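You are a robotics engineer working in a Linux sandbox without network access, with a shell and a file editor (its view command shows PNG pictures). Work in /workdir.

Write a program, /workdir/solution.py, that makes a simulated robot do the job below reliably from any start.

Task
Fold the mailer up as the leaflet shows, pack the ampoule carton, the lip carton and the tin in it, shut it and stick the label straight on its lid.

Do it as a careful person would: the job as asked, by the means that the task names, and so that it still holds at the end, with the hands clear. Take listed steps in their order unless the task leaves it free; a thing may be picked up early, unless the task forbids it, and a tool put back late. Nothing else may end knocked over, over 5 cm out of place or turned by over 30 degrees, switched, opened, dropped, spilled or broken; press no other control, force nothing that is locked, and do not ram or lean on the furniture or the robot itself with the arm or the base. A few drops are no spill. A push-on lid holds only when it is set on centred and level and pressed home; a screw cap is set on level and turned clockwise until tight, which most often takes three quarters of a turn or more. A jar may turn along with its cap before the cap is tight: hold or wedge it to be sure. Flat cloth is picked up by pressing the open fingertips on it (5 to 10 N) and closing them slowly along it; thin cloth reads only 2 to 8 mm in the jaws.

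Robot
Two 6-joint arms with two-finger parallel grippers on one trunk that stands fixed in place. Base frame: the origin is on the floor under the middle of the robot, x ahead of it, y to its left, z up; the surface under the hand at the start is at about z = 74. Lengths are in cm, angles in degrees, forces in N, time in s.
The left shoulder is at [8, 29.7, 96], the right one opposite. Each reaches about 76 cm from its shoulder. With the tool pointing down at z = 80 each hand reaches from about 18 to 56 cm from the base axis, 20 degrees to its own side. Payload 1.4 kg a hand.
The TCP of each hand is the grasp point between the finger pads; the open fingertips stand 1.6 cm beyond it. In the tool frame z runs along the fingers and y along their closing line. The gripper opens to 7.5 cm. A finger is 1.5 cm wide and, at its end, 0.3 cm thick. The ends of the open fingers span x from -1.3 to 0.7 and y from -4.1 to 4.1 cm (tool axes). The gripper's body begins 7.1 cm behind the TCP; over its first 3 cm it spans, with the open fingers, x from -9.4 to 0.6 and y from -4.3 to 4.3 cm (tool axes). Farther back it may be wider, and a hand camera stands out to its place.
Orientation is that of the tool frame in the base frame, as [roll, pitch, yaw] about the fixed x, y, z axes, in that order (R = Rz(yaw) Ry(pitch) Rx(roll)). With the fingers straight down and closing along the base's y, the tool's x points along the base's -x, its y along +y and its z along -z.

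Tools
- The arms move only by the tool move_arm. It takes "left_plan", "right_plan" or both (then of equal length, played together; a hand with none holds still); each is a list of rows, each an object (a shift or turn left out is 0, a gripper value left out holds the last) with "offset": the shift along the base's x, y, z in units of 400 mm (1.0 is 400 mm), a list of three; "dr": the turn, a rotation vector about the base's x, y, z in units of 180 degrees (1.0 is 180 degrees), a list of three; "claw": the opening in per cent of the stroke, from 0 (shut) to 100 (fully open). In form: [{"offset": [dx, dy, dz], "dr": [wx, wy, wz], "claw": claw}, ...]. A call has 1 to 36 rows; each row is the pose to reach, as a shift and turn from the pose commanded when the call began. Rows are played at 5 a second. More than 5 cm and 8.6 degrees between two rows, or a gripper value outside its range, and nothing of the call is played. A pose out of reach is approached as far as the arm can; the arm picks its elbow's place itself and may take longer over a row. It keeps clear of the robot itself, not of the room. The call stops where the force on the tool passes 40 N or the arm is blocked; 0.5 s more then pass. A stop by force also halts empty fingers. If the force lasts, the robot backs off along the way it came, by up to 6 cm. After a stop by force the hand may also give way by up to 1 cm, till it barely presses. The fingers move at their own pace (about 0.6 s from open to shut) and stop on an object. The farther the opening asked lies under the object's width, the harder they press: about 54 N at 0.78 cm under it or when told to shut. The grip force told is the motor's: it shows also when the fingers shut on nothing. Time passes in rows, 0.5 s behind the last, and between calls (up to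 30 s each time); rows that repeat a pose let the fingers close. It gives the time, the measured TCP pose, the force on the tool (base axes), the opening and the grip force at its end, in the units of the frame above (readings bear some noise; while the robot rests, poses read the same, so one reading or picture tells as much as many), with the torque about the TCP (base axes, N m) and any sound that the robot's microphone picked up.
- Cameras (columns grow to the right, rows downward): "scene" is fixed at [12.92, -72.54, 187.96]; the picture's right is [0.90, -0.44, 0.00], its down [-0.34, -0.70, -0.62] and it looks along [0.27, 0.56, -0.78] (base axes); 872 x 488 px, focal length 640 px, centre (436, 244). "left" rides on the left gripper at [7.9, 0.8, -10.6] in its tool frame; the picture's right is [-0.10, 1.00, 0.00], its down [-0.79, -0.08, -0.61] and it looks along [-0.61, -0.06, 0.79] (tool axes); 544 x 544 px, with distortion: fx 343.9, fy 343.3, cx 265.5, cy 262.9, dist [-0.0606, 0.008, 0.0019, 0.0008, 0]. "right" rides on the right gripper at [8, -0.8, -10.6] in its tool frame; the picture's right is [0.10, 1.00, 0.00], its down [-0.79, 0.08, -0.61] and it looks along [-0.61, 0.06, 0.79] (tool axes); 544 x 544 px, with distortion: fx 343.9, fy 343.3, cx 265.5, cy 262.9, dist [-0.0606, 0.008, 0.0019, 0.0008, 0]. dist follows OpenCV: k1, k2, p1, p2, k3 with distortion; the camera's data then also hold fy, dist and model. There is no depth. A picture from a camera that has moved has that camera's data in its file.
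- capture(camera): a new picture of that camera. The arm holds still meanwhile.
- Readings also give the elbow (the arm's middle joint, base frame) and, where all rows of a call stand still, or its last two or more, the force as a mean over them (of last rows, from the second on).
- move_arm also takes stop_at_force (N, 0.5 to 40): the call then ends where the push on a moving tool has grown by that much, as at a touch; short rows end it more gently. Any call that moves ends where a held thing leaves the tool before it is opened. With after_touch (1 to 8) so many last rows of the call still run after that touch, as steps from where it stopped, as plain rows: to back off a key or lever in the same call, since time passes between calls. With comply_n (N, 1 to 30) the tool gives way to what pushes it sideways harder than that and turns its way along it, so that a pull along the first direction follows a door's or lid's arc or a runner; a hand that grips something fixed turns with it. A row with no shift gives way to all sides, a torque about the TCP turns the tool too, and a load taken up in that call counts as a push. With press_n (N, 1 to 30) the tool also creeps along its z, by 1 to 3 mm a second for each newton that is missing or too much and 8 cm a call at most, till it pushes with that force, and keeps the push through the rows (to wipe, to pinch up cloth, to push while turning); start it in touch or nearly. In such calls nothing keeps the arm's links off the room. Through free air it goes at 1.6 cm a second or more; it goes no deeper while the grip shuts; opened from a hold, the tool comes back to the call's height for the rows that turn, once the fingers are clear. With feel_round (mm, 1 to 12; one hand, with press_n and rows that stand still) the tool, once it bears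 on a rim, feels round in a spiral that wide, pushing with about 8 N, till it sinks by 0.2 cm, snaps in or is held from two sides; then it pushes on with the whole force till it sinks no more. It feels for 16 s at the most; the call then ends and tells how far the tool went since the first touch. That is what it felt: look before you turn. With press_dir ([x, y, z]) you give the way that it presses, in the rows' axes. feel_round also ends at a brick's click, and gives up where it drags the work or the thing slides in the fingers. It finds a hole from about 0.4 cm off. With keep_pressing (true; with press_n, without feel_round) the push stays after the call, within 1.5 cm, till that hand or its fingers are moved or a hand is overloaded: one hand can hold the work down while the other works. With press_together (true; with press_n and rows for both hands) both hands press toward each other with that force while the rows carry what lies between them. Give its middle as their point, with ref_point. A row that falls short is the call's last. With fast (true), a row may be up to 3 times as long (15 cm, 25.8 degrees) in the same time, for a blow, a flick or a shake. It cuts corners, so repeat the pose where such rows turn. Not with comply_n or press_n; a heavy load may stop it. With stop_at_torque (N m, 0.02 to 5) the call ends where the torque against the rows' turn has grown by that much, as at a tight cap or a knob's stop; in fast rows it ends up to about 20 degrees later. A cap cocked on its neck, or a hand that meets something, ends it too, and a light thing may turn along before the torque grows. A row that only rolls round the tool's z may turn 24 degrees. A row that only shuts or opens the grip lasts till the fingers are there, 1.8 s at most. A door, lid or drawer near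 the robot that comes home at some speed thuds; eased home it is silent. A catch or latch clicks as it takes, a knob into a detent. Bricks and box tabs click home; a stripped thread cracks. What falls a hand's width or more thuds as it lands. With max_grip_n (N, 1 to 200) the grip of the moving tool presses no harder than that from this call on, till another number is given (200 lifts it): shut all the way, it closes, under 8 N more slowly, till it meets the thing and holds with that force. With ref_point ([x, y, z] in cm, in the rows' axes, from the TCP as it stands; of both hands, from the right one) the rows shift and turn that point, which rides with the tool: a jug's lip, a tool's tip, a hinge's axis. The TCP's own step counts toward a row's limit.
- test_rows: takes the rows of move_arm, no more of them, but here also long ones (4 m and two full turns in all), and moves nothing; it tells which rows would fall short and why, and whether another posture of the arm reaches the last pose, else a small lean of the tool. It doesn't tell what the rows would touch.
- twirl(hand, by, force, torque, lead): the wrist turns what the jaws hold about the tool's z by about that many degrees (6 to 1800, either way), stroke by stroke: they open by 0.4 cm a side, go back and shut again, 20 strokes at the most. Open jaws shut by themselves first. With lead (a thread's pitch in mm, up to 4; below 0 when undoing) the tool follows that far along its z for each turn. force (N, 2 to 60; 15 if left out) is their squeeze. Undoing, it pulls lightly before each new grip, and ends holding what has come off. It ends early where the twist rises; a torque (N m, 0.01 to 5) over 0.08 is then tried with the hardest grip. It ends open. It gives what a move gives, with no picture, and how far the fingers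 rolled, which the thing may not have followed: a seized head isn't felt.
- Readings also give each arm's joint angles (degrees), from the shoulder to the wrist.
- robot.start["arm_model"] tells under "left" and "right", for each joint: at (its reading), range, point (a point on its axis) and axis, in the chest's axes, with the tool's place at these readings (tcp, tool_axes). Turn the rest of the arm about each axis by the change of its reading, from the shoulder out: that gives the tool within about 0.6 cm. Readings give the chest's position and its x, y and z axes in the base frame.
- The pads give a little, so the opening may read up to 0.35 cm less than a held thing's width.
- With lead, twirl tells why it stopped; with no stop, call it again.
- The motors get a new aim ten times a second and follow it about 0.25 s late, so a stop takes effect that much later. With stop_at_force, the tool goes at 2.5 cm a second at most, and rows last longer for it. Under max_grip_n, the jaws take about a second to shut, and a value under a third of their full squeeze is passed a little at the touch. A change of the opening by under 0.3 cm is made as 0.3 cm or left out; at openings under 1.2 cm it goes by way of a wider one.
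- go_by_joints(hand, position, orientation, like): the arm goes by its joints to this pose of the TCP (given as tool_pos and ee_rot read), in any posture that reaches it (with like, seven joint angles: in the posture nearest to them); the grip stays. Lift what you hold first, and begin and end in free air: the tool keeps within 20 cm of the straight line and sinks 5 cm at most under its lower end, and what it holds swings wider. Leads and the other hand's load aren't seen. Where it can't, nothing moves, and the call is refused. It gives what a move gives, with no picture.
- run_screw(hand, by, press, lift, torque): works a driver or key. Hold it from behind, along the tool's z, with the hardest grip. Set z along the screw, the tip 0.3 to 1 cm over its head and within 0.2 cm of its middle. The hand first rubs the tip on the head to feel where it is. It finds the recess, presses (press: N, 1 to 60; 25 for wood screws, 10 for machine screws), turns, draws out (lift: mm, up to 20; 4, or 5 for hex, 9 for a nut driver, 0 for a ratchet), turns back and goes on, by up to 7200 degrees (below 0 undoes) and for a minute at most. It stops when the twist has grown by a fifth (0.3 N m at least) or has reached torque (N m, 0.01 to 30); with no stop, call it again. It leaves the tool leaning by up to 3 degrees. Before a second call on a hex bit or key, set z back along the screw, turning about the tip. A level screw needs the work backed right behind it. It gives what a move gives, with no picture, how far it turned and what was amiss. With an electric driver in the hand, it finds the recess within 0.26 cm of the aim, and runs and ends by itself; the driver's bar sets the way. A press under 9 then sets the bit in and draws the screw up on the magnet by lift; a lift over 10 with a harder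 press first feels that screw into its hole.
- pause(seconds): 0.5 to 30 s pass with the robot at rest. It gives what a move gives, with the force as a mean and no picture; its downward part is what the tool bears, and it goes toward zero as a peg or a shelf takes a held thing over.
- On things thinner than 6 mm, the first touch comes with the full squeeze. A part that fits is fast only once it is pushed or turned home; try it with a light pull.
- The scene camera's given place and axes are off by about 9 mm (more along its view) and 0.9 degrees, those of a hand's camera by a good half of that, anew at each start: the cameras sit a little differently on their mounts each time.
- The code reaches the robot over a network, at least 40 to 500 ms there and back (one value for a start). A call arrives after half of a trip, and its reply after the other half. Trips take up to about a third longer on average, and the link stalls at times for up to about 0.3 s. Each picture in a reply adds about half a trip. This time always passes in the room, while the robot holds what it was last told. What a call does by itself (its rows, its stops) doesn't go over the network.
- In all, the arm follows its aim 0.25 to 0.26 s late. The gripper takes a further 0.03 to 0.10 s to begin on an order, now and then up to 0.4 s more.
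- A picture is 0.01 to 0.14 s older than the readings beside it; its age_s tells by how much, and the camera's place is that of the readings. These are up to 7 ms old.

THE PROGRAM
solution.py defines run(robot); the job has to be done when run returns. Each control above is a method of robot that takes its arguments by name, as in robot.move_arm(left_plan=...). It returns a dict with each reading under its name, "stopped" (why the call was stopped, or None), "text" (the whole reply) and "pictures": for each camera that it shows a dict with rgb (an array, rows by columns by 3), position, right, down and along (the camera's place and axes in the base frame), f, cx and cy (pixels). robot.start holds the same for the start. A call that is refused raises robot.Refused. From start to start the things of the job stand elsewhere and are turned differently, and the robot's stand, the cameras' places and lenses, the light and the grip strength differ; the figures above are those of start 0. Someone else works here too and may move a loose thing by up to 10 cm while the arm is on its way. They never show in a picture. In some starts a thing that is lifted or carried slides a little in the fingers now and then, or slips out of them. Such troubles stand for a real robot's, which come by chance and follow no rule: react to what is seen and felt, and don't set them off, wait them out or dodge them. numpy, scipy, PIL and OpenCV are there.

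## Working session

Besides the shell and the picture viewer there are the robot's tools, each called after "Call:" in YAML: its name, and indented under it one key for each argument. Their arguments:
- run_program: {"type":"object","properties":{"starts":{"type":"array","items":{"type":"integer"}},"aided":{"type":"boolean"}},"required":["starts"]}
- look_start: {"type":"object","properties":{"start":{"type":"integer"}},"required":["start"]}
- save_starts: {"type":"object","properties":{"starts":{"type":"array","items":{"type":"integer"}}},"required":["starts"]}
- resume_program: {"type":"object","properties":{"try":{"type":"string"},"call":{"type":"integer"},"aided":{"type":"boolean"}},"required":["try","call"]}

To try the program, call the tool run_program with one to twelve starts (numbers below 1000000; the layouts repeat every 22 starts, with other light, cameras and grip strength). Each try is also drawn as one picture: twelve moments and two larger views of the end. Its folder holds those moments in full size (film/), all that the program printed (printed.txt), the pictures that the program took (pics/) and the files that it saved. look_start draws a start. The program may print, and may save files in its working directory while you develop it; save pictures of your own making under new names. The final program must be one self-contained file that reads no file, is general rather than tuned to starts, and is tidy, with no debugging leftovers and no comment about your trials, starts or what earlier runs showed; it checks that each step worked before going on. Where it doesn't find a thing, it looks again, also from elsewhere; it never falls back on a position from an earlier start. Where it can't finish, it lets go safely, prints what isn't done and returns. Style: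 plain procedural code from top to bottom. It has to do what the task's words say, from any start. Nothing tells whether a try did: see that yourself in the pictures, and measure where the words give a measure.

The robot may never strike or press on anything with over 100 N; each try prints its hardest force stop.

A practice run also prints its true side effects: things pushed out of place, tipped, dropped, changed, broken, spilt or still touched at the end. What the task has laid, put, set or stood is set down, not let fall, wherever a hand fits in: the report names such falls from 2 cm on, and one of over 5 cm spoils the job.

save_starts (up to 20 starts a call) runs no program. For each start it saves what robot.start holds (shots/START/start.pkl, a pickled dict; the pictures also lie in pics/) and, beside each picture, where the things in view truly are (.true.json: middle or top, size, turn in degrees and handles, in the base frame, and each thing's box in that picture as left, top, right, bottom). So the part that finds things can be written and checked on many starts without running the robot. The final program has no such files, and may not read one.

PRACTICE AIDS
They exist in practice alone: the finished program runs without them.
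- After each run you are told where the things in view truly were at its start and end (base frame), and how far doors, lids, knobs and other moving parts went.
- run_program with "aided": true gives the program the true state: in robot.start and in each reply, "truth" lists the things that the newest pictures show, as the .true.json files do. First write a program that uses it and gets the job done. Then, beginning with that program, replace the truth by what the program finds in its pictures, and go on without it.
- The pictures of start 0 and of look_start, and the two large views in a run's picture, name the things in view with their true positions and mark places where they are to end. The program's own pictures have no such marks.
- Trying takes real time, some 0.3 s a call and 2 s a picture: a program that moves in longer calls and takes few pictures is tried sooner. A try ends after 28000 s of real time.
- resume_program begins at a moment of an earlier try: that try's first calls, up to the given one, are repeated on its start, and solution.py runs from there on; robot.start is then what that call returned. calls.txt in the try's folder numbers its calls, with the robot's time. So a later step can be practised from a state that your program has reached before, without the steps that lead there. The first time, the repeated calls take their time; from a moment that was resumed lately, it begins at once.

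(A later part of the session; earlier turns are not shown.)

Call:
run_program:
  starts: [8,4,10,18,12,6,9,20,19,3,16,2]
  aided: true

```text
start 8: the program ran to its end; ended at 864 s after 478 calls; force stops 4, the hardest at 40 N; side effects: none; picture: runs/080_start8/film.png
truly, at the start (base frame, cm): mailer middle [34.8, 1.2, 74.1], turned -107.0 degrees; ampoule carton middle [50.0, 38.9, 75.2], turned -83.0 degrees; mailer inside top [35.2, 1.0, 74.3], turned -107.0 degrees; lip carton middle [32.0, 37.4, 75.2], turned -83.0 degrees; tin middle [39.3, 38.0, 75.2], turned -85.0 degrees; label middle [41.4, -33.4, 81.5], turned -70.0 degrees; mailer front wall middle [26.1, 3.8, 74.1], turned to 0.0 degrees (shut 90.0, open 0.0); mailer right front ear middle [22.6, -8.2, 74.1], turned to -0.0 degrees (shut 90.0, open 0.0); goods tray middle [42.5, 38.3, 74.6], turned -85.0 degrees; mailer right outer wall middle [30.8, -12.0, 74.1], turned to -0.0 degrees (shut 90.0, open 0.0); mailer right wall top middle [29.7, -15.6, 74.1], turned to 0.0 degrees (shut 90.0, open 0.0); mailer left inner wall middle [40.9, 21.4, 74.1], turned to 0.0 degrees (shut 90.0, open 0.0); mailer back wall middle [43.5, -1.5, 74.1], turned to -0.0 degrees (shut 90.0, open 0.0); mailer right back ear middle [39.7, -13.4, 74.1], turned to 0.0 degrees (shut 90.0, open 0.0); mailer left wall top middle [39.8, 17.9, 74.1], turned to 0.0 degrees (shut 90.0, open 0.0); mailer right inner wall middle [28.7, -19.1, 74.1], turned to 0.0 degrees (shut 90.0, open 0.0)
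truly, at the end (base frame, cm): mailer middle [37.6, 3.2, 74.1], turned -85.0 degrees; label middle [37.5, 0.6, 80.9], turned -85.0 degrees; mailer left wall top middle [36.7, 13.2, 81.0], turned to 75.7 degrees (shut 90.0, open 0.0); label feeder middle [45.5, -31.9, 77.7], turned -70.0 degrees; mailer left inner wall middle [36.8, 12.9, 77.8], turned to 103.6 degrees (shut 90.0, open 0.0); mailer left lid wing middle [37.0, 12.3, 78.2], turned to 93.4 degrees (shut 90.0, open 0.0); mailer right wall top middle [38.4, -6.7, 81.0], turned to 90.0 degrees (shut 90.0, open 0.0); goods tray middle [42.5, 38.3, 74.6], turned -85.0 degrees; mailer right front ear middle [35.2, -7.0, 77.4], turned to 89.5 degrees (shut 90.0, open 0.0); mailer right outer wall middle [38.4, -7.1, 77.6], turned to 89.6 degrees (shut 90.0, open 0.0); mailer right inner wall middle [38.3, -6.4, 77.6], turned to 89.4 degrees (shut 90.0, open 0.0); mailer lid middle [37.6, 3.2, 80.7], turned to 91.4 degrees (shut 90.0, open 0.0); mailer right lid wing middle [38.4, -5.3, 78.3], turned to 103.1 degrees (shut 90.0, open 0.0); mailer front wall middle [31.9, 2.8, 77.5], turned to 89.4 degrees (shut 90.0, open 0.0); mailer tuck flap middle [32.2, 2.8, 77.4], turned to 88.2 degrees (shut 90.0, open 0.0); mailer back wall middle [43.1, 3.7, 77.6], turned to 91.0 degrees (shut 90.0, open 0.0)
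truly, parts that move: mailer front wall turns from 90 (shut) to 0 (open) degrees: 0 at the start, 0 to 160.8 on the way, 89.4 at the end; mailer right front ear turns from 90 (shut) to 0 (open) degrees: -0 at the start, -76 to 172 on the way, 89.5 at the end; mailer right outer wall turns from 90 (shut) to 0 (open) degrees: -0 at the start, -0.1 to 90.4 on the way, 89.6 at the end; mailer right wall top turns from 90 (shut) to 0 (open) degrees: 0 at the start, -0.1 to 91 on the way, 90 at the end; mailer left inner wall turns from 90 (shut) to 0 (open) degrees: 0 at the start, 0 to 112.9 on the way, 103.6 at the end; mailer back wall turns from 90 (shut) to 0 (open) degrees: -0 at the start, -0.1 to 91.1 on the way, 91 at the end; mailer right back ear turns from 90 (shut) to 0 (open) degrees: 0 at the start, 0 to 172 on the way, 89.5 at the end; mailer left wall top turns from 90 (shut) to 0 (open) degrees: 0 at the start, 0 to 80.9 on the way, 75.7 at the end

start 4: the program ran to its end; ended at 834 s after 456 calls; force stops 1, the hardest at 40 N; side effects: none; picture: runs/080_start4/film.png
truly, at the start (base frame, cm): mailer middle [38.0, 5.7, 74.1], turned -65.0 degrees; ampoule carton middle [54.7, 38.7, 75.2], turned -90.0 degrees; mailer inside top [38.4, 5.9, 74.3], turned -65.0 degrees; lip carton middle [36.8, 39.3, 75.2], turned -90.0 degrees; tin middle [44.1, 39.0, 75.2], turned -92.0 degrees; label middle [47.1, -34.2, 81.5], turned -70.0 degrees; label feeder middle [51.2, -32.8, 77.7], turned -70.0 degrees; mailer left inner wall middle [29.0, 24.9, 74.1], turned to 0.0 degrees (shut 90.0, open 0.0); mailer left wall top middle [30.5, 21.5, 74.1], turned to 0.0 degrees (shut 90.0, open 0.0); mailer left outer wall middle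 [32.1, 18.2, 74.1], turned to -0.0 degrees (shut 90.0, open 0.0); mailer left back ear middle [40.7, 20.9, 74.1], turned to 0.0 degrees (shut 90.0, open 0.0); goods tray middle [47.3, 38.9, 74.6], turned -92.0 degrees; mailer left lid wing middle [49.2, 24.0, 74.1], turned to 0.0 degrees (shut 90.0, open 0.0); mailer left front ear middle [24.6, 13.2, 74.1], turned to -0.0 degrees (shut 90.0, open 0.0); mailer right front ear middle [35.4, -9.4, 74.1], turned to -0.0 degrees (shut 90.0, open 0.0); mailer right inner wall middle [47.1, -13.4, 74.1], turned to 0.0 degrees (shut 90.0, open 0.0)
truly, at the end (base frame, cm): mailer middle [38.4, 1.7, 74.1], turned -89.0 degrees; label middle [38.2, -0.7, 80.9], turned -89.0 degrees; mailer left wall top middle [38.3, 11.8, 81.0], turned to 84.6 degrees (shut 90.0, open 0.0); mailer left front ear middle [35.1, 11.7, 77.4], turned to 89.5 degrees (shut 90.0, open 0.0); mailer left outer wall middle [38.3, 12.1, 77.6], turned to 89.6 degrees (shut 90.0, open 0.0); mailer right wall top middle [38.5, -8.3, 81.0], turned to 88.3 degrees (shut 90.0, open 0.0); mailer left lid wing middle [38.4, 10.9, 78.2], turned to 90.8 degrees (shut 90.0, open 0.0); mailer left inner wall middle [38.3, 11.4, 77.7], turned to 94.8 degrees (shut 90.0, open 0.0); mailer right front ear middle [35.3, -8.3, 77.4], turned to 89.5 degrees (shut 90.0, open 0.0); mailer right outer wall middle [38.5, -8.6, 77.6], turned to 89.6 degrees (shut 90.0, open 0.0); mailer right inner wall middle [38.5, -7.9, 77.6], turned to 91.1 degrees (shut 90.0, open 0.0); mailer right lid wing middle [38.6, -6.9, 78.3], turned to 103.2 degrees (shut 90.0, open 0.0); label feeder middle [51.2, -32.8, 77.7], turned -70.0 degrees; goods tray middle [47.3, 38.9, 74.6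], turned -92.0 degrees; mailer lid middle [38.4, 1.7, 80.7], turned to 91.4 degrees (shut 90.0, open 0.0); mailer front wall middle [32.7, 1.7, 77.5], turned to 89.3 degrees (shut 90.0, open 0.0)
truly, parts that move: mailer left inner wall turns from 90 (shut) to 0 (open) degrees: 0 at the start, -0.2 to 108.6 on the way, 94.8 at the end; mailer left wall top turns from 90 (shut) to 0 (open) degrees: 0 at the start, -0.1 to 87 on the way, 84.6 at the end; mailer left outer wall turns from 90 (shut) to 0 (open) degrees: -0 at the start, -0 to 90.4 on the way, 89.6 at the end; mailer left back ear turns from 90 (shut) to 0 (open) degrees: 0 at the start, 0 to 172 on the way, 89.5 at the end; mailer left lid wing turns from 90 (shut) to 0 (open) degrees: 0 at the start, -0.5 to 172 on the way, 90.8 at the end; mailer left front ear turns from 90 (shut) to 0 (open) degrees: -0 at the start, -76.6 to 172 on the way, 89.5 at the end; mailer right front ear turns from 90 (shut) to 0 (open) degrees: -0 at the start, -76.6 to 172 on the way, 89.5 at the end; mailer right inner wall turns from 90 (shut) to 0 (open) degrees: 0 at the start, 0 to 106.6 on the way, 91.1 at the end

start 10: the program ran to its end; ended at 1016 s after 552 calls; force stops 1, the hardest at 40 N; side effects: none; picture: runs/080_start10/film.png
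truly, at the start (base frame, cm): mailer middle [41.5, 10.0, 74.1], turned 138.0 degrees; ampoule carton middle [49.7, 43.6, 75.2], turned -85.0 degrees; mailer inside top [41.2, 9.7, 74.3], turned 138.0 degrees; lip carton middle [31.7, 42.7, 75.2], turned -85.0 degrees; tin middle [39.0, 43.0, 75.2], turned -87.0 degrees; label middle [41.8, -27.6, 81.5], turned -81.0 degrees; label feeder middle [46.1, -27.0, 77.7], turned -81.0 degrees; mailer right front ear middle [38.3, 25.0, 74.1], turned to -0.0 degrees (shut 90.0, open 0.0); mailer right inner wall middle [25.9, 24.3, 74.1], turned to 0.0 degrees (shut 90.0, open 0.0); mailer right wall top middle [28.6, 21.8, 74.1], turned to 0.0 degrees (shut 90.0, open 0.0); mailer right outer wall middle [31.3, 19.3, 74.1], turned to -0.0 degrees (shut 90.0, open 0.0); goods tray middle [42.2, 43.2, 74.6], turned -87.0 degrees; mailer right back ear middle [26.2, 11.9, 74.1], turned to 0.0 degrees (shut 90.0, open 0.0); mailer front wall middle [47.6, 16.7, 74.1], turned to 0.0 degrees (shut 90.0, open 0.0); mailer left lid wing middle [38.0, -11.1, 74.1], turned to 0.0 degrees (shut 90.0, open 0.0); mailer tuck flap middle [23.6, -9.5, 74.1], turned to -0.0 degrees (shut 90.0, open 0.0)
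truly, at the end (base frame, cm): mailer middle [38.0, 3.3, 74.1], turned -88.0 degrees; label middle [37.8, 1.2, 80.9], turned -90.0 degrees; mailer left wall top middle [37.8, 13.3, 81.0], turned to 86.5 degrees (shut 90.0, open 0.0); mailer left outer wall middle [37.8, 13.7, 77.6], turned to 89.6 degrees (shut 90.0, open 0.0); label feeder middle [46.1, -27.0, 77.7], turned -82.0 degrees; mailer left lid wing middle [38.0, 12.4, 78.2], turned to 92.5 degrees (shut 90.0, open 0.0); mailer left inner wall middle [37.8, 13.0, 77.6], turned to 92.9 degrees (shut 90.0, open 0.0); mailer right wall top middle [38.3, -6.7, 81.0], turned to 90.2 degrees (shut 90.0, open 0.0); mailer right front ear middle [35.1, -6.8, 77.4], turned to 89.5 degrees (shut 90.0, open 0.0); mailer right outer wall middle [38.3, -7.0, 77.6], turned to 89.6 degrees (shut 90.0, open 0.0); mailer right inner wall middle [38.3, -6.3, 77.6], turned to 89.2 degrees (shut 90.0, open 0.0); mailer right lid wing middle [38.4, -5.3, 78.3], turned to 103.1 degrees (shut 90.0, open 0.0); mailer lid middle [38.1, 3.3, 80.7], turned to 91.4 degrees (shut 90.0, open 0.0); goods tray middle [42.2, 43.2, 74.6], turned -87.0 degrees; mailer front wall middle [32.3, 3.2, 77.5], turned to 89.4 degrees (shut 90.0, open 0.0); mailer tuck flap middle [32.6, 3.2, 77.4], turned to 88.2 degrees (shut 90.0, open 0.0)
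truly, parts that move: mailer right front ear turns from 90 (shut) to 0 (open) degrees: -0 at the start, -76 to 172 on the way, 89.5 at the end; mailer right inner wall turns from 90 (shut) to 0 (open) degrees: 0 at the start, 0 to 107.1 on the way, 89.2 at the end; mailer right wall top turns from 90 (shut) to 0 (open) degrees: 0 at the start, 0 to 91.3 on the way, 90.2 at the end; mailer right outer wall turns from 90 (shut) to 0 (open) degrees: -0 at the start, -0 to 90.4 on the way, 89.6 at the end; mailer right back ear turns from 90 (shut) to 0 (open) degrees: 0 at the start, 0 to 172 on the way, 89.5 at the end; mailer front wall turns from 90 (shut) to 0 (open) degrees: 0 at the start, 0 to 160.8 on the way, 89.4 at the end; mailer left lid wing turns from 90 (shut) to 0 (open) degrees: 0 at the start, 0 to 172 on the way, 92.5 at the end; mailer tuck flap turns from 90 (shut) to 0 (open) degrees: -0 at the start, -0.1 to 126.7 on the way, 88.2 at the end

start 18: the program ran to its end; ended at 881 s after 462 calls; force stops 2, the hardest at 40 N; side effects: none; picture: runs/080_start18/film.png
truly, at the start (base frame, cm): mailer middle [38.3, 7.3, 74.1], turned -58.0 degrees; ampoule carton middle [36.5, 38.7, 75.2], turned 100.0 degrees; mailer inside top [38.6, 7.5, 74.3], turned -58.0 degrees; lip carton middle [54.3, 41.3, 75.2], turned 100.0 degrees; tin middle [47.1, 40.2, 75.2], turned 98.0 degrees; label middle [47.0, -36.0, 81.5], turned -71.0 degrees; label feeder middle [51.0, -34.6, 77.7], turned -71.0 degrees; mailer right front ear middle [37.4, -8.1, 74.1], turned to -0.0 degrees (shut 90.0, open 0.0); goods tray middle [43.9, 39.8, 74.6], turned 98.0 degrees; mailer left inner wall middle [27.0, 25.2, 74.1], turned to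 0.0 degrees (shut 90.0, open 0.0); mailer right inner wall middle [49.5, -10.6, 74.1], turned to 0.0 degrees (shut 90.0, open 0.0); mailer right wall top middle [47.6, -7.5, 74.1], turned to 0.0 degrees (shut 90.0, open 0.0); mailer left wall top middle [29.0, 22.1, 74.1], turned to 0.0 degrees (shut 90.0, open 0.0); mailer right outer wall middle [45.6, -4.4, 74.1], turned to -0.0 degrees (shut 90.0, open 0.0); mailer left outer wall middle [31.0, 18.9, 74.1], turned to -0.0 degrees (shut 90.0, open 0.0)
truly, at the end (base frame, cm): mailer middle [37.8, 1.4, 74.1], turned -87.0 degrees; label middle [37.7, -0.8, 80.9], turned -88.0 degrees; mailer left wall top middle [37.2, 11.4, 81.0], turned to 84.0 degrees (shut 90.0, open 0.0); mailer right wall top middle [38.4, -8.6, 81.0], turned to 86.1 degrees (shut 90.0, open 0.0); mailer left outer wall middle [37.2, 11.7, 77.6], turned to 89.6 degrees (shut 90.0, open 0.0); mailer left inner wall middle [37.2, 11.0, 77.7], turned to 95.3 degrees (shut 90.0, open 0.0); mailer left lid wing middle [37.4, 10.4, 78.2], turned to 93.2 degrees (shut 90.0, open 0.0); mailer right front ear middle [35.3, -8.8, 77.4], turned to 89.5 degrees (shut 90.0, open 0.0); mailer right outer wall middle [38.5, -9.0, 77.6], turned to 89.6 degrees (shut 90.0, open 0.0); mailer right inner wall middle [38.4, -8.3, 77.7], turned to 93.3 degrees (shut 90.0, open 0.0); mailer right lid wing middle [38.5, -7.2, 78.3], turned to 103.2 degrees (shut 90.0, open 0.0); goods tray middle [44.1, 39.8, 74.6], turned 98.0 degrees; label feeder middle [51.0, -34.6, 77.7], turned -71.0 degrees; mailer lid middle [37.9, 1.4, 80.7], turned to 91.4 degrees (shut 90.0, open 0.0); mailer front wall middle [32.2, 1.0, 77.5], turned to 89.4 degrees (shut 90.0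, open 0.0); mailer tuck flap middle [32.5, 1.0, 77.4], turned to 88.2 degrees (shut 90.0, open 0.0)
truly, parts that move: mailer right front ear turns from 90 (shut) to 0 (open) degrees: -0 at the start, -76.2 to 172 on the way, 89.5 at the end; mailer left inner wall turns from 90 (shut) to 0 (open) degrees: 0 at the start, 0 to 108.6 on the way, 95.3 at the end; mailer right inner wall turns from 90 (shut) to 0 (open) degrees: 0 at the start, 0 to 107.5 on the way, 93.3 at the end; mailer right wall top turns from 90 (shut) to 0 (open) degrees: 0 at the start, 0 to 86.6 on the way, 86.1 at the end; mailer left wall top turns from 90 (shut) to 0 (open) degrees: 0 at the start, 0 to 86 on the way, 84 at the end; mailer right outer wall turns from 90 (shut) to 0 (open) degrees: -0 at the start, -0 to 90.4 on the way, 89.6 at the end; mailer left outer wall turns from 90 (shut) to 0 (open) degrees: -0 at the start, -0 to 90.4 on the way, 89.6 at the end; mailer left back ear turns from 90 (shut) to 0 (open) degrees: 0 at the start, 0 to 172 on the way, 89.5 at the end

start 12: the program ran to its end; ended at 922 s after 514 calls; force stops 3, the hardest at 40 N; side effects: none; picture: runs/080_start12/film.png
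truly, at the start (base frame, cm): mailer middle [47.5, 3.6, 74.1], turned -51.0 degrees; ampoule carton middle [58.2, 39.4, 75.2], turned -93.0 degrees; mailer inside top [47.8, 3.8, 74.3], turned -51.0 degrees; lip carton middle [40.3, 41.0, 75.2], turned -93.0 degrees; tin middle [47.6, 40.3, 75.2], turned -95.0 degrees; label middle [55.8, -28.7, 81.5], turned -79.0 degrees; mailer front wall middle [40.5, -2.1, 74.1], turned to 0.0 degrees (shut 90.0, open 0.0); mailer left front ear middle [32.7, 7.6, 74.1], turned to -0.0 degrees (shut 90.0, open 0.0); mailer right front ear middle [48.5, -11.8, 74.1], turned to -0.0 degrees (shut 90.0, open 0.0); mailer left outer wall middle [38.9, 14.2, 74.1], turned to -0.0 degrees (shut 90.0, open 0.0); mailer left wall top middle [36.5, 17.1, 74.1], turned to -0.0 degrees (shut 90.0, open 0.0); mailer left inner wall middle [34.2, 20.0, 74.1], turned to 0.0 degrees (shut 90.0, open 0.0); mailer right outer wall middle [56.2, -7.1, 74.1], turned to -0.0 degrees (shut 90.0, open 0.0); mailer left back ear middle [46.6, 18.9, 74.1], turned to 0.0 degrees (shut 90.0, open 0.0); mailer back wall middle [54.6, 9.3, 74.1], turned to -0.0 degrees (shut 90.0, open 0.0); mailer right wall top middle [58.6, -10.0, 74.1], turned to 0.0 degrees (shut 90.0, open 0.0)
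truly, at the end (base frame, cm): label middle [38.2, 0.4, 80.9], turned -88.0 degrees; mailer left wall top middle [38.3, 13.2, 81.0], turned to 85.4 degrees (shut 90.0, open 0.0); mailer left lid wing middle [38.5, 12.4, 78.2], turned to 90.4 degrees (shut 90.0, open 0.0); mailer left inner wall middle [38.4, 12.9, 77.7], turned to 93.9 degrees (shut 90.0, open 0.0); mailer right wall top middle [39.0, -6.8, 81.0], turned to 89.0 degrees (shut 90.0, open 0.0); mailer right front ear middle [35.8, -6.9, 77.4], turned to 89.5 degrees (shut 90.0, open 0.0); mailer right outer wall middle [39.0, -7.1, 77.6], turned to 89.6 degrees (shut 90.0, open 0.0); mailer right inner wall middle [39.0, -6.4, 77.6], turned to 90.4 degrees (shut 90.0, open 0.0); mailer lid middle [38.7, 3.2, 80.7], turned to 91.5 degrees (shut 90.0, open 0.0); mailer right lid wing middle [39.1, -5.4, 78.3], turned to 103.1 degrees (shut 90.0, open 0.0); mailer front wall middle [33.0, 3.0, 77.5], turned to 89.4 degrees (shut 90.0, open 0.0); mailer tuck flap middle [33.3, 3.1, 77.4], turned to 88.1 degrees (shut 90.0, open 0.0); goods tray middle [50.8, 40.1, 74.6], turned -95.0 degrees; mailer back wall middle [44.2, 3.4, 77.6], turned to 90.9 degrees (shut 90.0, open 0.0); label feeder middle [60.0, -27.9, 77.7], turned -79.0 degrees
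truly, parts that move: mailer front wall turns from 90 (shut) to 0 (open) degrees: 0 at the start, -0.1 to 160.5 on the way, 89.4 at the end; mailer left front ear turns from 90 (shut) to 0 (open) degrees: -0 at the start, -74.6 to 172 on the way, 89.5 at the end; mailer right front ear turns from 90 (shut) to 0 (open) degrees: -0 at the start, -74.6 to 172 on the way, 89.5 at the end; mailer left outer wall turns from 90 (shut) to 0 (open) degrees: -0 at the start, -0 to 90.4 on the way, 89.6 at the end; mailer left wall top turns from 90 (shut) to 0 (open) degrees: -0 at the start, -0 to 87.5 on the way, 85.4 at the end; mailer left inner wall turns from 90 (shut) to 0 (open) degrees: 0 at the start, 0 to 105.8 on the way, 93.9 at the end; mailer right outer wall turns from 90 (shut) to 0 (open) degrees: -0 at the start, -0 to 90.3 on the way, 89.6 at the end; mailer left back ear turns from 90 (shut) to 0 (open) degrees: 0 at the start, 0 to 172 on the way, 89.5 at the end
Trying again, as the left hand missed the tin.
Trying again, as a hand was stopped on its way.

start 6: the program ran to its end; ended at 885 s after 486 calls; force stops 1, the hardest at 40 N; side effects: none; picture: runs/080_start6/film.png
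truly, at the start (base frame, cm): mailer middle [49.0, -19.3, 74.1], turned -46.0 degrees; ampoule carton middle [66.1, 18.6, 75.2], turned -81.0 degrees; mailer inside top [49.3, -19.0, 74.3], turned -46.0 degrees; lip carton middle [48.3, 16.4, 75.2], turned -81.0 degrees; tin middle [55.5, 17.3, 75.2], turned -83.0 degrees; label middle [56.7, -49.5, 81.5], turned -88.0 degrees; mailer left front ear middle [33.9, -16.4, 74.1], turned to -0.0 degrees (shut 90.0, open 0.0); mailer left wall top middle [36.9, -6.7, 74.1], turned to -0.0 degrees (shut 90.0, open 0.0); mailer left outer wall middle [39.5, -9.4, 74.1], turned to -0.0 degrees (shut 90.0, open 0.0); mailer left inner wall middle [34.4, -4.0, 74.1], turned to 0.0 degrees (shut 90.0, open 0.0); mailer front wall middle [42.5, -25.5, 74.1], turned to 0.0 degrees (shut 90.0, open 0.0); mailer left back ear middle [46.8, -4.1, 74.1], turned to 0.0 degrees (shut 90.0, open 0.0); mailer back wall middle [55.6, -13.0, 74.1], turned to -0.0 degrees (shut 90.0, open 0.0); mailer right front ear middle [51.2, -34.5, 74.1], turned to -0.0 degrees (shut 90.0, open 0.0); mailer left lid wing middle [53.9, 1.6, 74.1], turned to 0.0 degrees (shut 90.0, open 0.0); mailer right outer wall middle [58.5, -29.2, 74.1], turned to -0.0 degrees (shut 90.0, open 0.0)
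truly, at the end (base frame, cm): label middle [37.9, -5.7, 80.9], turned -90.0 degrees; mailer right wall top middle [37.8, -13.2, 81.0], turned to 87.8 degrees (shut 90.0, open 0.0); mailer right front ear middle [34.6, -13.1, 77.4], turned to 89.5 degrees (shut 90.0, open 0.0); mailer right outer wall middle [37.8, -13.5, 77.6], turned to 89.6 degrees (shut 90.0, open 0.0); mailer right inner wall middle [37.8, -12.8, 77.6], turned to 91.6 degrees (shut 90.0, open 0.0); mailer right lid wing middle [37.9, -11.8, 78.3], turned to 103.2 degrees (shut 90.0, open 0.0); mailer lid middle [37.9, -3.1, 80.7], turned to 91.3 degrees (shut 90.0, open 0.0); mailer front wall middle [32.2, -3.1, 77.5], turned to 89.3 degrees (shut 90.0, open 0.0); mailer tuck flap middle [32.5, -3.1, 77.4], turned to 88.3 degrees (shut 90.0, open 0.0); mailer back wall middle [43.4, -3.2, 77.6], turned to 91.1 degrees (shut 90.0, open 0.0); goods tray middle [58.2, 21.0, 74.6], turned -95.0 degrees; label feeder middle [61.0, -49.3, 77.7], turned -88.0 degrees
truly, parts that move: mailer left front ear turns from 90 (shut) to 0 (open) degrees: -0 at the start, -77.7 to 172 on the way, 89.5 at the end; mailer left wall top turns from 90 (shut) to 0 (open) degrees: -0 at the start, -0 to 89.7 on the way, 84.9 at the end; mailer left outer wall turns from 90 (shut) to 0 (open) degrees: -0 at the start, -0 to 90.4 on the way, 89.6 at the end; mailer left inner wall turns from 90 (shut) to 0 (open) degrees: 0 at the start, 0 to 107.8 on the way, 94.4 at the end; mailer front wall turns from 90 (shut) to 0 (open) degrees: 0 at the start, -3.3 to 161.3 on the way, 89.3 at the end; mailer left back ear turns from 90 (shut) to 0 (open) degrees: 0 at the start, 0 to 172 on the way, 89.5 at the end; mailer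 back wall turns from 90 (shut) to 0 (open) degrees: -0 at the start, -0.1 to 91.1 on the way, 91.1 at the end; mailer right front ear turns from 90 (shut) to 0 (open) degrees: -0 at the start, -77.7 to 172 on the way, 89.5 at the end

start 9: the program ran to its end; ended at 1017 s after 583 calls; force stops 6, the hardest at 43 N; side effects: none; picture: runs/080_start9/film.png
truly, at the start (base frame, cm): mailer middle [32.8, 0.9, 74.1], turned -99.0 degrees; ampoule carton middle [49.1, 32.3, 75.2], turned -93.0 degrees; mailer inside top [33.2, 0.8, 74.3], turned -99.0 degrees; lip carton middle [31.2, 33.9, 75.2], turned -93.0 degrees; tin middle [38.4, 33.3, 75.2], turned -95.0 degrees; label middle [42.1, -36.4, 81.5], turned -92.0 degrees; mailer front wall middle [23.9, 2.2, 74.1], turned to 0.0 degrees (shut 90.0, open 0.0); mailer right front ear middle [22.1, -10.1, 74.1], turned to -0.0 degrees (shut 90.0, open 0.0); mailer right outer wall middle [30.7, -12.7, 74.1], turned to -0.0 degrees (shut 90.0, open 0.0); mailer left inner wall middle [36.0, 21.8, 74.1], turned to 0.0 degrees (shut 90.0, open 0.0); mailer left wall top middle [35.5, 18.1, 74.1], turned to 0.0 degrees (shut 90.0, open 0.0); mailer left outer wall middle [34.9, 14.4, 74.1], turned to -0.0 degrees (shut 90.0, open 0.0); mailer left front ear middle [25.9, 14.6, 74.1], turned to -0.0 degrees (shut 90.0, open 0.0); mailer back wall middle [41.7, -0.5, 74.1], turned to -0.0 degrees (shut 90.0, open 0.0); mailer right wall top middle [30.1, -16.4, 74.1], turned to 0.0 degrees (shut 90.0, open 0.0); mailer right back ear middle [39.7, -12.9, 74.1], turned to 0.0 degrees (shut 90.0, open 0.0)
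truly, at the end (base frame, cm): label middle [49.2, -36.6, 81.5], turned -76.0 degrees; mailer left wall top middle [36.5, 11.0, 81.0], turned to 86.3 degrees (shut 90.0, open 0.0); mailer right wall top middle [37.3, -9.0, 81.0], turned to 79.6 degrees (shut 90.0, open 0.0); goods tray middle [41.6, 33.0, 74.6], turned -95.0 degrees; mailer left outer wall middle [36.5, 11.3, 77.6], turned to 89.6 degrees (shut 90.0, open 0.0); mailer right front ear middle [34.1, -9.1, 77.4], turned to 89.5 degrees (shut 90.0, open 0.0); mailer left lid wing middle [36.7, 10.1, 78.2], turned to 91.0 degrees (shut 90.0, open 0.0); mailer left inner wall middle [36.5, 10.6, 77.6], turned to 93.0 degrees (shut 90.0, open 0.0); mailer right outer wall middle [37.3, -9.4, 77.6], turned to 89.7 degrees (shut 90.0, open 0.0); mailer right inner wall middle [37.3, -8.6, 77.7], turned to 99.7 degrees (shut 90.0, open 0.0); mailer right lid wing middle [37.4, -7.6, 78.3], turned to 103.2 degrees (shut 90.0, open 0.0); label feeder middle [48.1, -36.8, 77.7], turned -89.0 degrees; mailer lid middle [36.9, 1.0, 80.7], turned to 91.4 degrees (shut 90.0, open 0.0); mailer front wall middle [31.2, 0.8, 77.5], turned to 89.3 degrees (shut 90.0, open 0.0); mailer tuck flap middle [31.5, 0.8, 77.4], turned to 88.2 degrees (shut 90.0, open 0.0); mailer back wall middle [42.5, 1.2, 77.6], turned to 91.0 degrees (shut 90.0, open 0.0)
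truly, parts that move: mailer front wall turns from 90 (shut) to 0 (open) degrees: 0 at the start, 0 to 161.1 on the way, 89.3 at the end; mailer right front ear turns from 90 (shut) to 0 (open) degrees: -0 at the start, -77 to 172 on the way, 89.5 at the end; mailer right outer wall turns from 90 (shut) to 0 (open) degrees: -0 at the start, -0 to 90.4 on the way, 89.7 at the end; mailer left inner wall turns from 90 (shut) to 0 (open) degrees: 0 at the start, -0.1 to 109.7 on the way, 93 at the end; mailer left wall top turns from 90 (shut) to 0 (open) degrees: 0 at the start, 0 to 91.6 on the way, 86.3 at the end; mailer left outer wall turns from 90 (shut) to 0 (open) degrees: -0 at the start, -0 to 90.4 on the way, 89.6 at the end; mailer left front ear turns from 90 (shut) to 0 (open) degrees: -0 at the start, -77 to 172 on the way, 89.5 at the end; mailer back wall turns from 90 (shut) to 0 (open) degrees: -0 at the start, -0.1 to 91.1 on the way, 91 at the end
Trying again, as the label stayed on the feeder.
Trying again, as a hand was stopped on its way.
Trying again, as the label stayed on the feeder.
Stopped, as a hand was stopped on its way. Not done: sticking the label on.

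start 20: the program ran to its end; ended at 1131 s after 514 calls; force stops 2, the hardest at 40 N; side effects: none; picture: runs/080_start20/film.png
truly, at the start (base frame, cm): mailer middle [47.5, 1.1, 74.1], turned 9.0 degrees; ampoule carton middle [54.5, 43.5, 75.2], turned -88.0 degrees; mailer inside top [47.5, 1.5, 74.3], turned 9.0 degrees; lip carton middle [36.5, 43.5, 75.2], turned -88.0 degrees; tin middle [43.8, 43.5, 75.2], turned -90.0 degrees; label middle [45.9, -29.1, 81.5], turned -95.0 degrees; mailer left inner wall middle [26.6, -2.2, 74.1], turned to 0.0 degrees (shut 90.0, open 0.0); mailer left wall top middle [30.3, -1.6, 74.1], turned to 0.0 degrees (shut 90.0, open 0.0); mailer left outer wall middle [34.0, -1.1, 74.1], turned to -0.0 degrees (shut 90.0, open 0.0); mailer left front ear middle [36.6, -9.7, 74.1], turned to -0.0 degrees (shut 90.0, open 0.0); mailer left back ear middle [33.8, 7.9, 74.1], turned to 0.0 degrees (shut 90.0, open 0.0); mailer left lid wing middle [33.1, 17.0, 74.1], turned to 0.0 degrees (shut 90.0, open 0.0); mailer front wall middle [49.0, -7.8, 74.1], turned to 0.0 degrees (shut 90.0, open 0.0); mailer back wall middle [46.1, 10.1, 74.1], turned to -0.0 degrees (shut 90.0, open 0.0); mailer lid middle [44.7, 18.8, 74.1], turned to -0.0 degrees (shut 90.0, open 0.0); goods tray middle [47.0, 43.5, 74.6], turned -90.0 degrees
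truly, at the end (base frame, cm): mailer middle [38.7, 4.4, 74.1], turned -89.0 degrees; label middle [38.7, 1.7, 80.9], turned -88.0 degrees; label feeder middle [50.2, -29.4, 77.7], turned -95.0 degrees; mailer right wall top middle [38.9, -5.6, 81.0], turned to 88.3 degrees (shut 90.0, open 0.0); mailer lid middle [38.7, 4.4, 80.7], turned to 91.4 degrees (shut 90.0, open 0.0); mailer right front ear middle [35.7, -5.7, 77.4], turned to 89.5 degrees (shut 90.0, open 0.0); mailer front wall middle [33.0, 4.3, 77.5], turned to 89.4 degrees (shut 90.0, open 0.0); mailer right outer wall middle [38.9, -5.9, 77.6], turned to 89.6 degrees (shut 90.0, open 0.0); mailer tuck flap middle [33.3, 4.3, 77.4], turned to 88.2 degrees (shut 90.0, open 0.0); mailer right inner wall middle [38.9, -5.2, 77.6], turned to 91.1 degrees (shut 90.0, open 0.0); mailer right lid wing middle [39.0, -4.2, 78.3], turned to 103.2 degrees (shut 90.0, open 0.0); goods tray middle [47.0, 43.5, 74.6], turned -90.0 degrees; mailer back wall middle [44.3, 4.5, 77.6], turned to 91.0 degrees (shut 90.0, open 0.0)
truly, parts that move: mailer left inner wall turns from 90 (shut) to 0 (open) degrees: 0 at the start, -0.1 to 107.4 on the way, 91.8 at the end; mailer left wall top turns from 90 (shut) to 0 (open) degrees: 0 at the start, -0.2 to 91.9 on the way, 87.6 at the end; mailer left outer wall turns from 90 (shut) to 0 (open) degrees: -0 at the start, -0 to 90.4 on the way, 89.6 at the end; mailer left front ear turns from 90 (shut) to 0 (open) degrees: -0 at the start, -75.8 to 172 on the way, 89.5 at the end; mailer left back ear turns from 90 (shut) to 0 (open) degrees: 0 at the start, 0 to 172 on the way, 89.5 at the end; mailer left lid wing turns from 90 (shut) to 0 (open) degrees: 0 at the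 start, 0 to 172 on the way, 92.9 at the end; mailer front wall turns from 90 (shut) to 0 (open) degrees: 0 at the start, 0 to 160.8 on the way, 89.4 at the end; mailer back wall turns from 90 (shut) to 0 (open) degrees: -0 at the start, -0.1 to 91.1 on the way, 91 at the end

start 19: the program ran to its end; ended at 804 s after 452 calls; force stops 1, the hardest at 40 N; side effects: none; picture: runs/080_start19/film.png
truly, at the start (base frame, cm): mailer middle [38.8, 5.8, 74.1], turned -109.0 degrees; ampoule carton middle [53.5, 42.0, 75.2], turned -68.0 degrees; mailer inside top [39.2, 5.7, 74.3], turned -109.0 degrees; lip carton middle [36.5, 35.9, 75.2], turned -68.0 degrees; tin middle [43.4, 38.4, 75.2], turned -70.0 degrees; label middle [46.3, -35.6, 81.5], turned -87.0 degrees; mailer right front ear middle [26.3, -3.2, 74.1], turned to -0.0 degrees (shut 90.0, open 0.0); mailer right outer wall middle [34.4, -7.2, 74.1], turned to -0.0 degrees (shut 90.0, open 0.0); mailer right wall top middle [33.2, -10.8, 74.1], turned to 0.0 degrees (shut 90.0, open 0.0); mailer right inner wall middle [32.0, -14.2, 74.1], turned to 0.0 degrees (shut 90.0, open 0.0); mailer front wall middle [30.3, 8.7, 74.1], turned to 0.0 degrees (shut 90.0, open 0.0); mailer right back ear middle [43.2, -8.9, 74.1], turned to 0.0 degrees (shut 90.0, open 0.0); mailer back wall middle [47.4, 2.9, 74.1], turned to -0.0 degrees (shut 90.0, open 0.0); mailer left front ear middle [34.4, 20.5, 74.1], turned to -0.0 degrees (shut 90.0, open 0.0); mailer right lid wing middle [52.0, -11.1, 74.1], turned to 0.0 degrees (shut 90.0, open 0.0); mailer left outer wall middle [43.2, 18.8, 74.1], turned to -0.0 degrees (shut 90.0, open 0.0)
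truly, at the end (base frame, cm): label middle [38.2, -1.8, 80.9], turned -90.0 degrees; mailer left wall top middle [38.5, 10.4, 81.0], turned to 80.3 degrees (shut 90.0, open 0.0); mailer right wall top middle [38.6, -9.6, 81.0], turned to 88.5 degrees (shut 90.0, open 0.0); mailer right front ear middle [35.5, -9.7, 77.4], turned to 89.5 degrees (shut 90.0, open 0.0); mailer left outer wall middle [38.5, 10.7, 77.6], turned to 89.7 degrees (shut 90.0, open 0.0); mailer right outer wall middle [38.6, -10.0, 77.6], turned to 89.6 degrees (shut 90.0, open 0.0); mailer left inner wall middle [38.5, 10.0, 77.7], turned to 99.0 degrees (shut 90.0, open 0.0); mailer left lid wing middle [38.7, 9.5, 78.2], turned to 90.8 degrees (shut 90.0, open 0.0); mailer right inner wall middle [38.6, -9.3, 77.6], turned to 90.9 degrees (shut 90.0, open 0.0); mailer right lid wing middle [38.8, -8.2, 78.3], turned to 103.1 degrees (shut 90.0, open 0.0); label feeder middle [50.6, -35.4, 77.7], turned -87.0 degrees; goods tray middle [46.4, 39.5, 74.6], turned -70.0 degrees; mailer lid middle [38.6, 0.4, 80.7], turned to 91.4 degrees (shut 90.0, open 0.0); mailer front wall middle [32.9, 0.3, 77.5], turned to 89.3 degrees (shut 90.0, open 0.0); mailer tuck flap middle [33.2, 0.3, 77.4], turned to 88.2 degrees (shut 90.0, open 0.0); mailer back wall middle [44.2, 0.4, 77.6], turned to 91.0 degrees (shut 90.0, open 0.0)
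truly, parts that move: mailer right front ear turns from 90 (shut) to 0 (open) degrees: -0 at the start, -77.3 to 172 on the way, 89.5 at the end; mailer right outer wall turns from 90 (shut) to 0 (open) degrees: -0 at the start, -0.7 to 90.4 on the way, 89.6 at the end; mailer right wall top turns from 90 (shut) to 0 (open) degrees: 0 at the start, 0 to 89.9 on the way, 88.5 at the end; mailer right inner wall turns from 90 (shut) to 0 (open) degrees: 0 at the start, -0.1 to 108.3 on the way, 90.9 at the end; mailer front wall turns from 90 (shut) to 0 (open) degrees: 0 at the start, 0 to 161.2 on the way, 89.3 at the end; mailer right back ear turns from 90 (shut) to 0 (open) degrees: 0 at the start, 0 to 172 on the way, 89.5 at the end; mailer back wall turns from 90 (shut) to 0 (open) degrees: -0 at the start, -0.1 to 91.1 on the way, 91 at the end; mailer left front ear turns from 90 (shut) to 0 (open) degrees: -0 at the start, -77.3 to 172 on the way, 89.5 at the end

start 3: the program ran to its end; ended at 874 s after 488 calls; force stops 2, the hardest at 40 N; side effects: none; picture: runs/080_start3/film.png
truly, at the start (base frame, cm): mailer middle [33.4, -3.6, 74.1], turned -97.0 degrees; ampoule carton middle [31.8, 30.9, 75.2], turned 92.0 degrees; mailer inside top [33.8, -3.7, 74.3], turned -97.0 degrees; lip carton middle [49.8, 31.0, 75.2], turned 92.0 degrees; tin middle [42.5, 31.0, 75.2], turned 90.0 degrees; label middle [41.6, -39.6, 81.5], turned -84.0 degrees; mailer front wall middle [24.5, -2.5, 74.1], turned to 0.0 degrees (shut 90.0, open 0.0); mailer right front ear middle [23.0, -14.9, 74.1], turned to -0.0 degrees (shut 90.0, open 0.0); mailer right outer wall middle [31.7, -17.3, 74.1], turned to -0.0 degrees (shut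 90.0, open 0.0); mailer right wall top middle [31.2, -21.0, 74.1], turned to 0.0 degrees (shut 90.0, open 0.0); mailer back wall middle [42.4, -4.8, 74.1], turned to -0.0 degrees (shut 90.0, open 0.0); mailer left front ear middle [26.2, 9.9, 74.1], turned to -0.0 degrees (shut 90.0, open 0.0); mailer right back ear middle [40.7, -17.2, 74.1], turned to 0.0 degrees (shut 90.0, open 0.0); mailer right inner wall middle [30.7, -24.6, 74.1], turned to 0.0 degrees (shut 90.0, open 0.0); mailer left outer wall middle [35.2, 10.0, 74.1], turned to -0.0 degrees (shut 90.0, open 0.0); goods tray middle [39.3, 30.9, 74.6], turned 90.0 degrees
truly, at the end (base frame, cm): label middle [39.5, -3.7, 80.9], turned -91.0 degrees; goods tray middle [39.3, 31.0, 74.6], turned 90.0 degrees; mailer right wall top middle [39.6, -10.7, 81.0], turned to 90.1 degrees (shut 90.0, open 0.0); mailer left wall top middle [39.7, 9.3, 81.0], turned to 86.1 degrees (shut 90.0, open 0.0); mailer right front ear middle [36.4, -10.7, 77.4], turned to 89.5 degrees (shut 90.0, open 0.0); mailer right outer wall middle [39.6, -11.1, 77.6], turned to 89.6 degrees (shut 90.0, open 0.0); mailer right inner wall middle [39.6, -10.4, 77.6], turned to 89.3 degrees (shut 90.0, open 0.0); label feeder middle [45.9, -39.2, 77.7], turned -84.0 degrees; mailer right lid wing middle [39.8, -9.3, 78.3], turned to 103.2 degrees (shut 90.0, open 0.0); mailer left outer wall middle [39.7, 9.6, 77.6], turned to 89.6 degrees (shut 90.0, open 0.0); mailer left inner wall middle [39.7, 8.9, 77.7], turned to 93.3 degrees (shut 90.0, open 0.0); mailer lid middle [39.7, -0.7, 80.7], turned to 91.4 degrees (shut 90.0, open 0.0); mailer front wall middle [34.0, -0.7, 77.5], turned to 89.4 degrees (shut 90.0, open 0.0); mailer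 tuck flap middle [34.3, -0.7, 77.4], turned to 88.2 degrees (shut 90.0, open 0.0); mailer back wall middle [45.3, -0.8, 77.6], turned to 91.0 degrees (shut 90.0, open 0.0)
truly, parts that move: mailer front wall turns from 90 (shut) to 0 (open) degrees: 0 at the start, 0 to 161 on the way, 89.4 at the end; mailer right front ear turns from 90 (shut) to 0 (open) degrees: -0 at the start, -76.5 to 172 on the way, 89.5 at the end; mailer right outer wall turns from 90 (shut) to 0 (open) degrees: -0 at the start, -0 to 90.4 on the way, 89.6 at the end; mailer right wall top turns from 90 (shut) to 0 (open) degrees: 0 at the start, 0 to 91 on the way, 90.1 at the end; mailer back wall turns from 90 (shut) to 0 (open) degrees: -0 at the start, -2.1 to 91.1 on the way, 91 at the end; mailer left front ear turns from 90 (shut) to 0 (open) degrees: -0 at the start, -76.5 to 172 on the way, 89.5 at the end; mailer right back ear turns from 90 (shut) to 0 (open) degrees: 0 at the start, 0 to 172 on the way, 89.5 at the end; mailer right inner wall turns from 90 (shut) to 0 (open) degrees: 0 at the start, 0 to 109.4 on the way, 89.3 at the end
Trying again, as the mailer is not as expected.

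start 16: the program ran to its end; ended at 1030 s after 501 calls; force stops 1, the hardest at 40 N; side effects: none; picture: runs/080_start16/film.png
truly, at the start (base frame, cm): mailer middle [41.1, -0.4, 74.1], turned -86.0 degrees; ampoule carton middle [37.7, 33.9, 75.2], turned 90.0 degrees; mailer inside top [41.5, -0.4, 74.3], turned -86.0 degrees; lip carton middle [55.7, 33.3, 75.2], turned 90.0 degrees; tin middle [48.4, 33.5, 75.2], turned 88.0 degrees; label middle [45.7, -34.3, 81.5], turned -93.0 degrees; label feeder middle [50.0, -34.5, 77.7], turned -93.0 degrees; mailer right inner wall middle [42.5, -21.5, 74.1], turned to 0.0 degrees (shut 90.0, open 0.0); mailer right wall top middle [42.2, -17.9, 74.1], turned to 0.0 degrees (shut 90.0, open 0.0); goods tray middle [45.2, 33.6, 74.6], turned 88.0 degrees; mailer right front ear middle [33.0, -13.5, 74.1], turned to -0.0 degrees (shut 90.0, open 0.0); mailer right outer wall middle [42.0, -14.1, 74.1], turned to -0.0 degrees (shut 90.0, open 0.0); mailer left inner wall middle [39.8, 20.7, 74.1], turned to 0.0 degrees (shut 90.0, open 0.0); mailer right back ear middle [50.8, -12.3, 74.1], turned to 0.0 degrees (shut 90.0, open 0.0); mailer left wall top middle [40.0, 17.0, 74.1], turned to 0.0 degrees (shut 90.0, open 0.0); mailer left front ear middle [31.5, 11.5, 74.1], turned to -0.0 degrees (shut 90.0, open 0.0)
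truly, at the end (base frame, cm): mailer middle [38.4, 2.3, 74.1], turned -89.0 degrees; label middle [38.2, -0.4, 80.9], turned -89.0 degrees; mailer left wall top middle [38.2, 12.3, 81.0], turned to 85.3 degrees (shut 90.0, open 0.0); mailer left inner wall middle [38.2, 11.9, 77.7], turned to 94.1 degrees (shut 90.0, open 0.0); mailer right wall top middle [38.5, -7.7, 81.0], turned to 82.4 degrees (shut 90.0, open 0.0); goods tray middle [45.2, 33.6, 74.6], turned 88.0 degrees; mailer right front ear middle [35.4, -7.8, 77.4], turned to 89.5 degrees (shut 90.0, open 0.0); mailer right outer wall middle [38.6, -8.1, 77.6], turned to 89.6 degrees (shut 90.0, open 0.0); label feeder middle [50.0, -34.4, 77.7], turned -93.0 degrees; mailer right inner wall middle [38.5, -7.4, 77.7], turned to 97.0 degrees (shut 90.0, open 0.0); mailer right lid wing middle [38.7, -6.3, 78.3], turned to 103.1 degrees (shut 90.0, open 0.0); mailer lid middle [38.4, 2.3, 80.7], turned to 91.4 degrees (shut 90.0, open 0.0); mailer front wall middle [32.7, 2.2, 77.5], turned to 89.3 degrees (shut 90.0, open 0.0); mailer tuck flap middle [33.0, 2.2, 77.4], turned to 88.3 degrees (shut 90.0, open 0.0); mailer back wall middle [43.9, 2.4, 77.6], turned to 91.0 degrees (shut 90.0, open 0.0)
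truly, parts that move: mailer right inner wall turns from 90 (shut) to 0 (open) degrees: 0 at the start, 0 to 100.1 on the way, 97 at the end; mailer right wall top turns from 90 (shut) to 0 (open) degrees: 0 at the start, -0.1 to 82.4 on the way, 82.4 at the end; mailer right front ear turns from 90 (shut) to 0 (open) degrees: -0 at the start, -75.1 to 172 on the way, 89.5 at the end; mailer right outer wall turns from 90 (shut) to 0 (open) degrees: -0 at the start, -0 to 90.4 on the way, 89.6 at the end; mailer left inner wall turns from 90 (shut) to 0 (open) degrees: 0 at the start, 0 to 110.6 on the way, 94.1 at the end; mailer right back ear turns from 90 (shut) to 0 (open) degrees: 0 at the start, 0 to 172 on the way, 89.5 at the end; mailer left wall top turns from 90 (shut) to 0 (open) degrees: 0 at the start, 0 to 89.4 on the way, 85.3 at the end; mailer left front ear turns from 90 (shut) to 0 (open) degrees: -0 at the start, -75.1 to 172 on the way, 89.5 at the end

start 2: the program ran to its end; ended at 867 s after 511 calls; force stops 2, the hardest at 40 N; side effects: none; picture: runs/080_start2/film.png
truly, at the start (base frame, cm): mailer middle [33.9, -6.2, 74.1], turned -92.0 degrees; ampoule carton middle [49.5, 28.5, 75.2], turned -88.0 degrees; mailer inside top [34.3, -6.2, 74.3], turned -92.0 degrees; lip carton middle [31.5, 28.5, 75.2], turned -88.0 degrees; tin middle [38.8, 28.5, 75.2], turned -90.0 degrees; label middle [41.7, -43.3, 81.5], turned -69.0 degrees; mailer front wall middle [24.9, -5.9, 74.1], turned to 0.0 degrees (shut 90.0, open 0.0); mailer right front ear middle [24.6, -18.4, 74.1], turned to -0.0 degrees (shut 90.0, open 0.0); mailer left inner wall middle [34.7, 15.0, 74.1], turned to 0.0 degrees (shut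 90.0, open 0.0); mailer left wall top middle [34.5, 11.3, 74.1], turned to 0.0 degrees (shut 90.0, open 0.0); mailer right outer wall middle [33.4, -19.9, 74.1], turned to -0.0 degrees (shut 90.0, open 0.0); mailer left front ear middle [25.5, 6.6, 74.1], turned to -0.0 degrees (shut 90.0, open 0.0); mailer left outer wall middle [34.4, 7.6, 74.1], turned to -0.0 degrees (shut 90.0, open 0.0); mailer back wall middle [43.0, -6.5, 74.1], turned to -0.0 degrees (shut 90.0, open 0.0); mailer right wall top middle [33.3, -23.6, 74.1], turned to 0.0 degrees (shut 90.0, open 0.0); mailer right back ear middle [42.4, -19.0, 74.1], turned to 0.0 degrees (shut 90.0, open 0.0)
truly, at the end (base frame, cm): label middle [38.9, -2.7, 80.9], turned -89.0 degrees; mailer left wall top middle [38.8, 9.9, 81.0], turned to 85.7 degrees (shut 90.0, open 0.0); mailer right wall top middle [39.1, -10.2, 80.9], turned to 90.5 degrees (shut 90.0, open 0.0); goods tray middle [42.0, 28.5, 74.6], turned -90.0 degrees; mailer right front ear middle [35.9, -10.2, 77.4], turned to 89.5 degrees (shut 90.0, open 0.0); mailer left outer wall middle [38.7, 10.2, 77.6], turned to 89.6 degrees (shut 90.0, open 0.0); mailer right outer wall middle [39.1, -10.5, 77.6], turned to 89.6 degrees (shut 90.0, open 0.0); mailer left inner wall middle [38.8, 9.5, 77.7], turned to 93.7 degrees (shut 90.0, open 0.0); mailer right inner wall middle [39.1, -9.8, 77.6], turned to 88.8 degrees (shut 90.0, open 0.0); mailer right lid wing middle [39.2, -8.8, 78.3], turned to 103.2 degrees (shut 90.0, open 0.0); label feeder middle [45.7, -41.8, 77.7], turned -69.0 degrees; mailer lid middle [39.0, -0.2, 80.7], turned to 91.4 degrees (shut 90.0, open 0.0); mailer front wall middle [33.2, -0.3, 77.5], turned to 89.4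 degrees (shut 90.0, open 0.0); mailer tuck flap middle [33.5, -0.3, 77.4], turned to 88.2 degrees (shut 90.0, open 0.0); mailer back wall middle [44.5, -0.1, 77.6], turned to 91.0 degrees (shut 90.0, open 0.0)
truly, parts that move: mailer front wall turns from 90 (shut) to 0 (open) degrees: 0 at the start, 0 to 161 on the way, 89.4 at the end; mailer right front ear turns from 90 (shut) to 0 (open) degrees: -0 at the start, -76.6 to 172 on the way, 89.5 at the end; mailer left inner wall turns from 90 (shut) to 0 (open) degrees: 0 at the start, 0 to 109.4 on the way, 93.7 at the end; mailer left wall top turns from 90 (shut) to 0 (open) degrees: 0 at the start, 0 to 90.6 on the way, 85.7 at the end; mailer right outer wall turns from 90 (shut) to 0 (open) degrees: -0 at the start, -0 to 90.4 on the way, 89.6 at the end; mailer left front ear turns from 90 (shut) to 0 (open) degrees: -0 at the start, -76.6 to 172 on the way, 89.5 at the end; mailer left outer wall turns from 90 (shut) to 0 (open) degrees: -0 at the start, -0 to 90.4 on the way, 89.6 at the end; mailer back wall turns from 90 (shut) to 0 (open) degrees: -0 at the start, -0.1 to 91.1 on the way, 91 at the end
```

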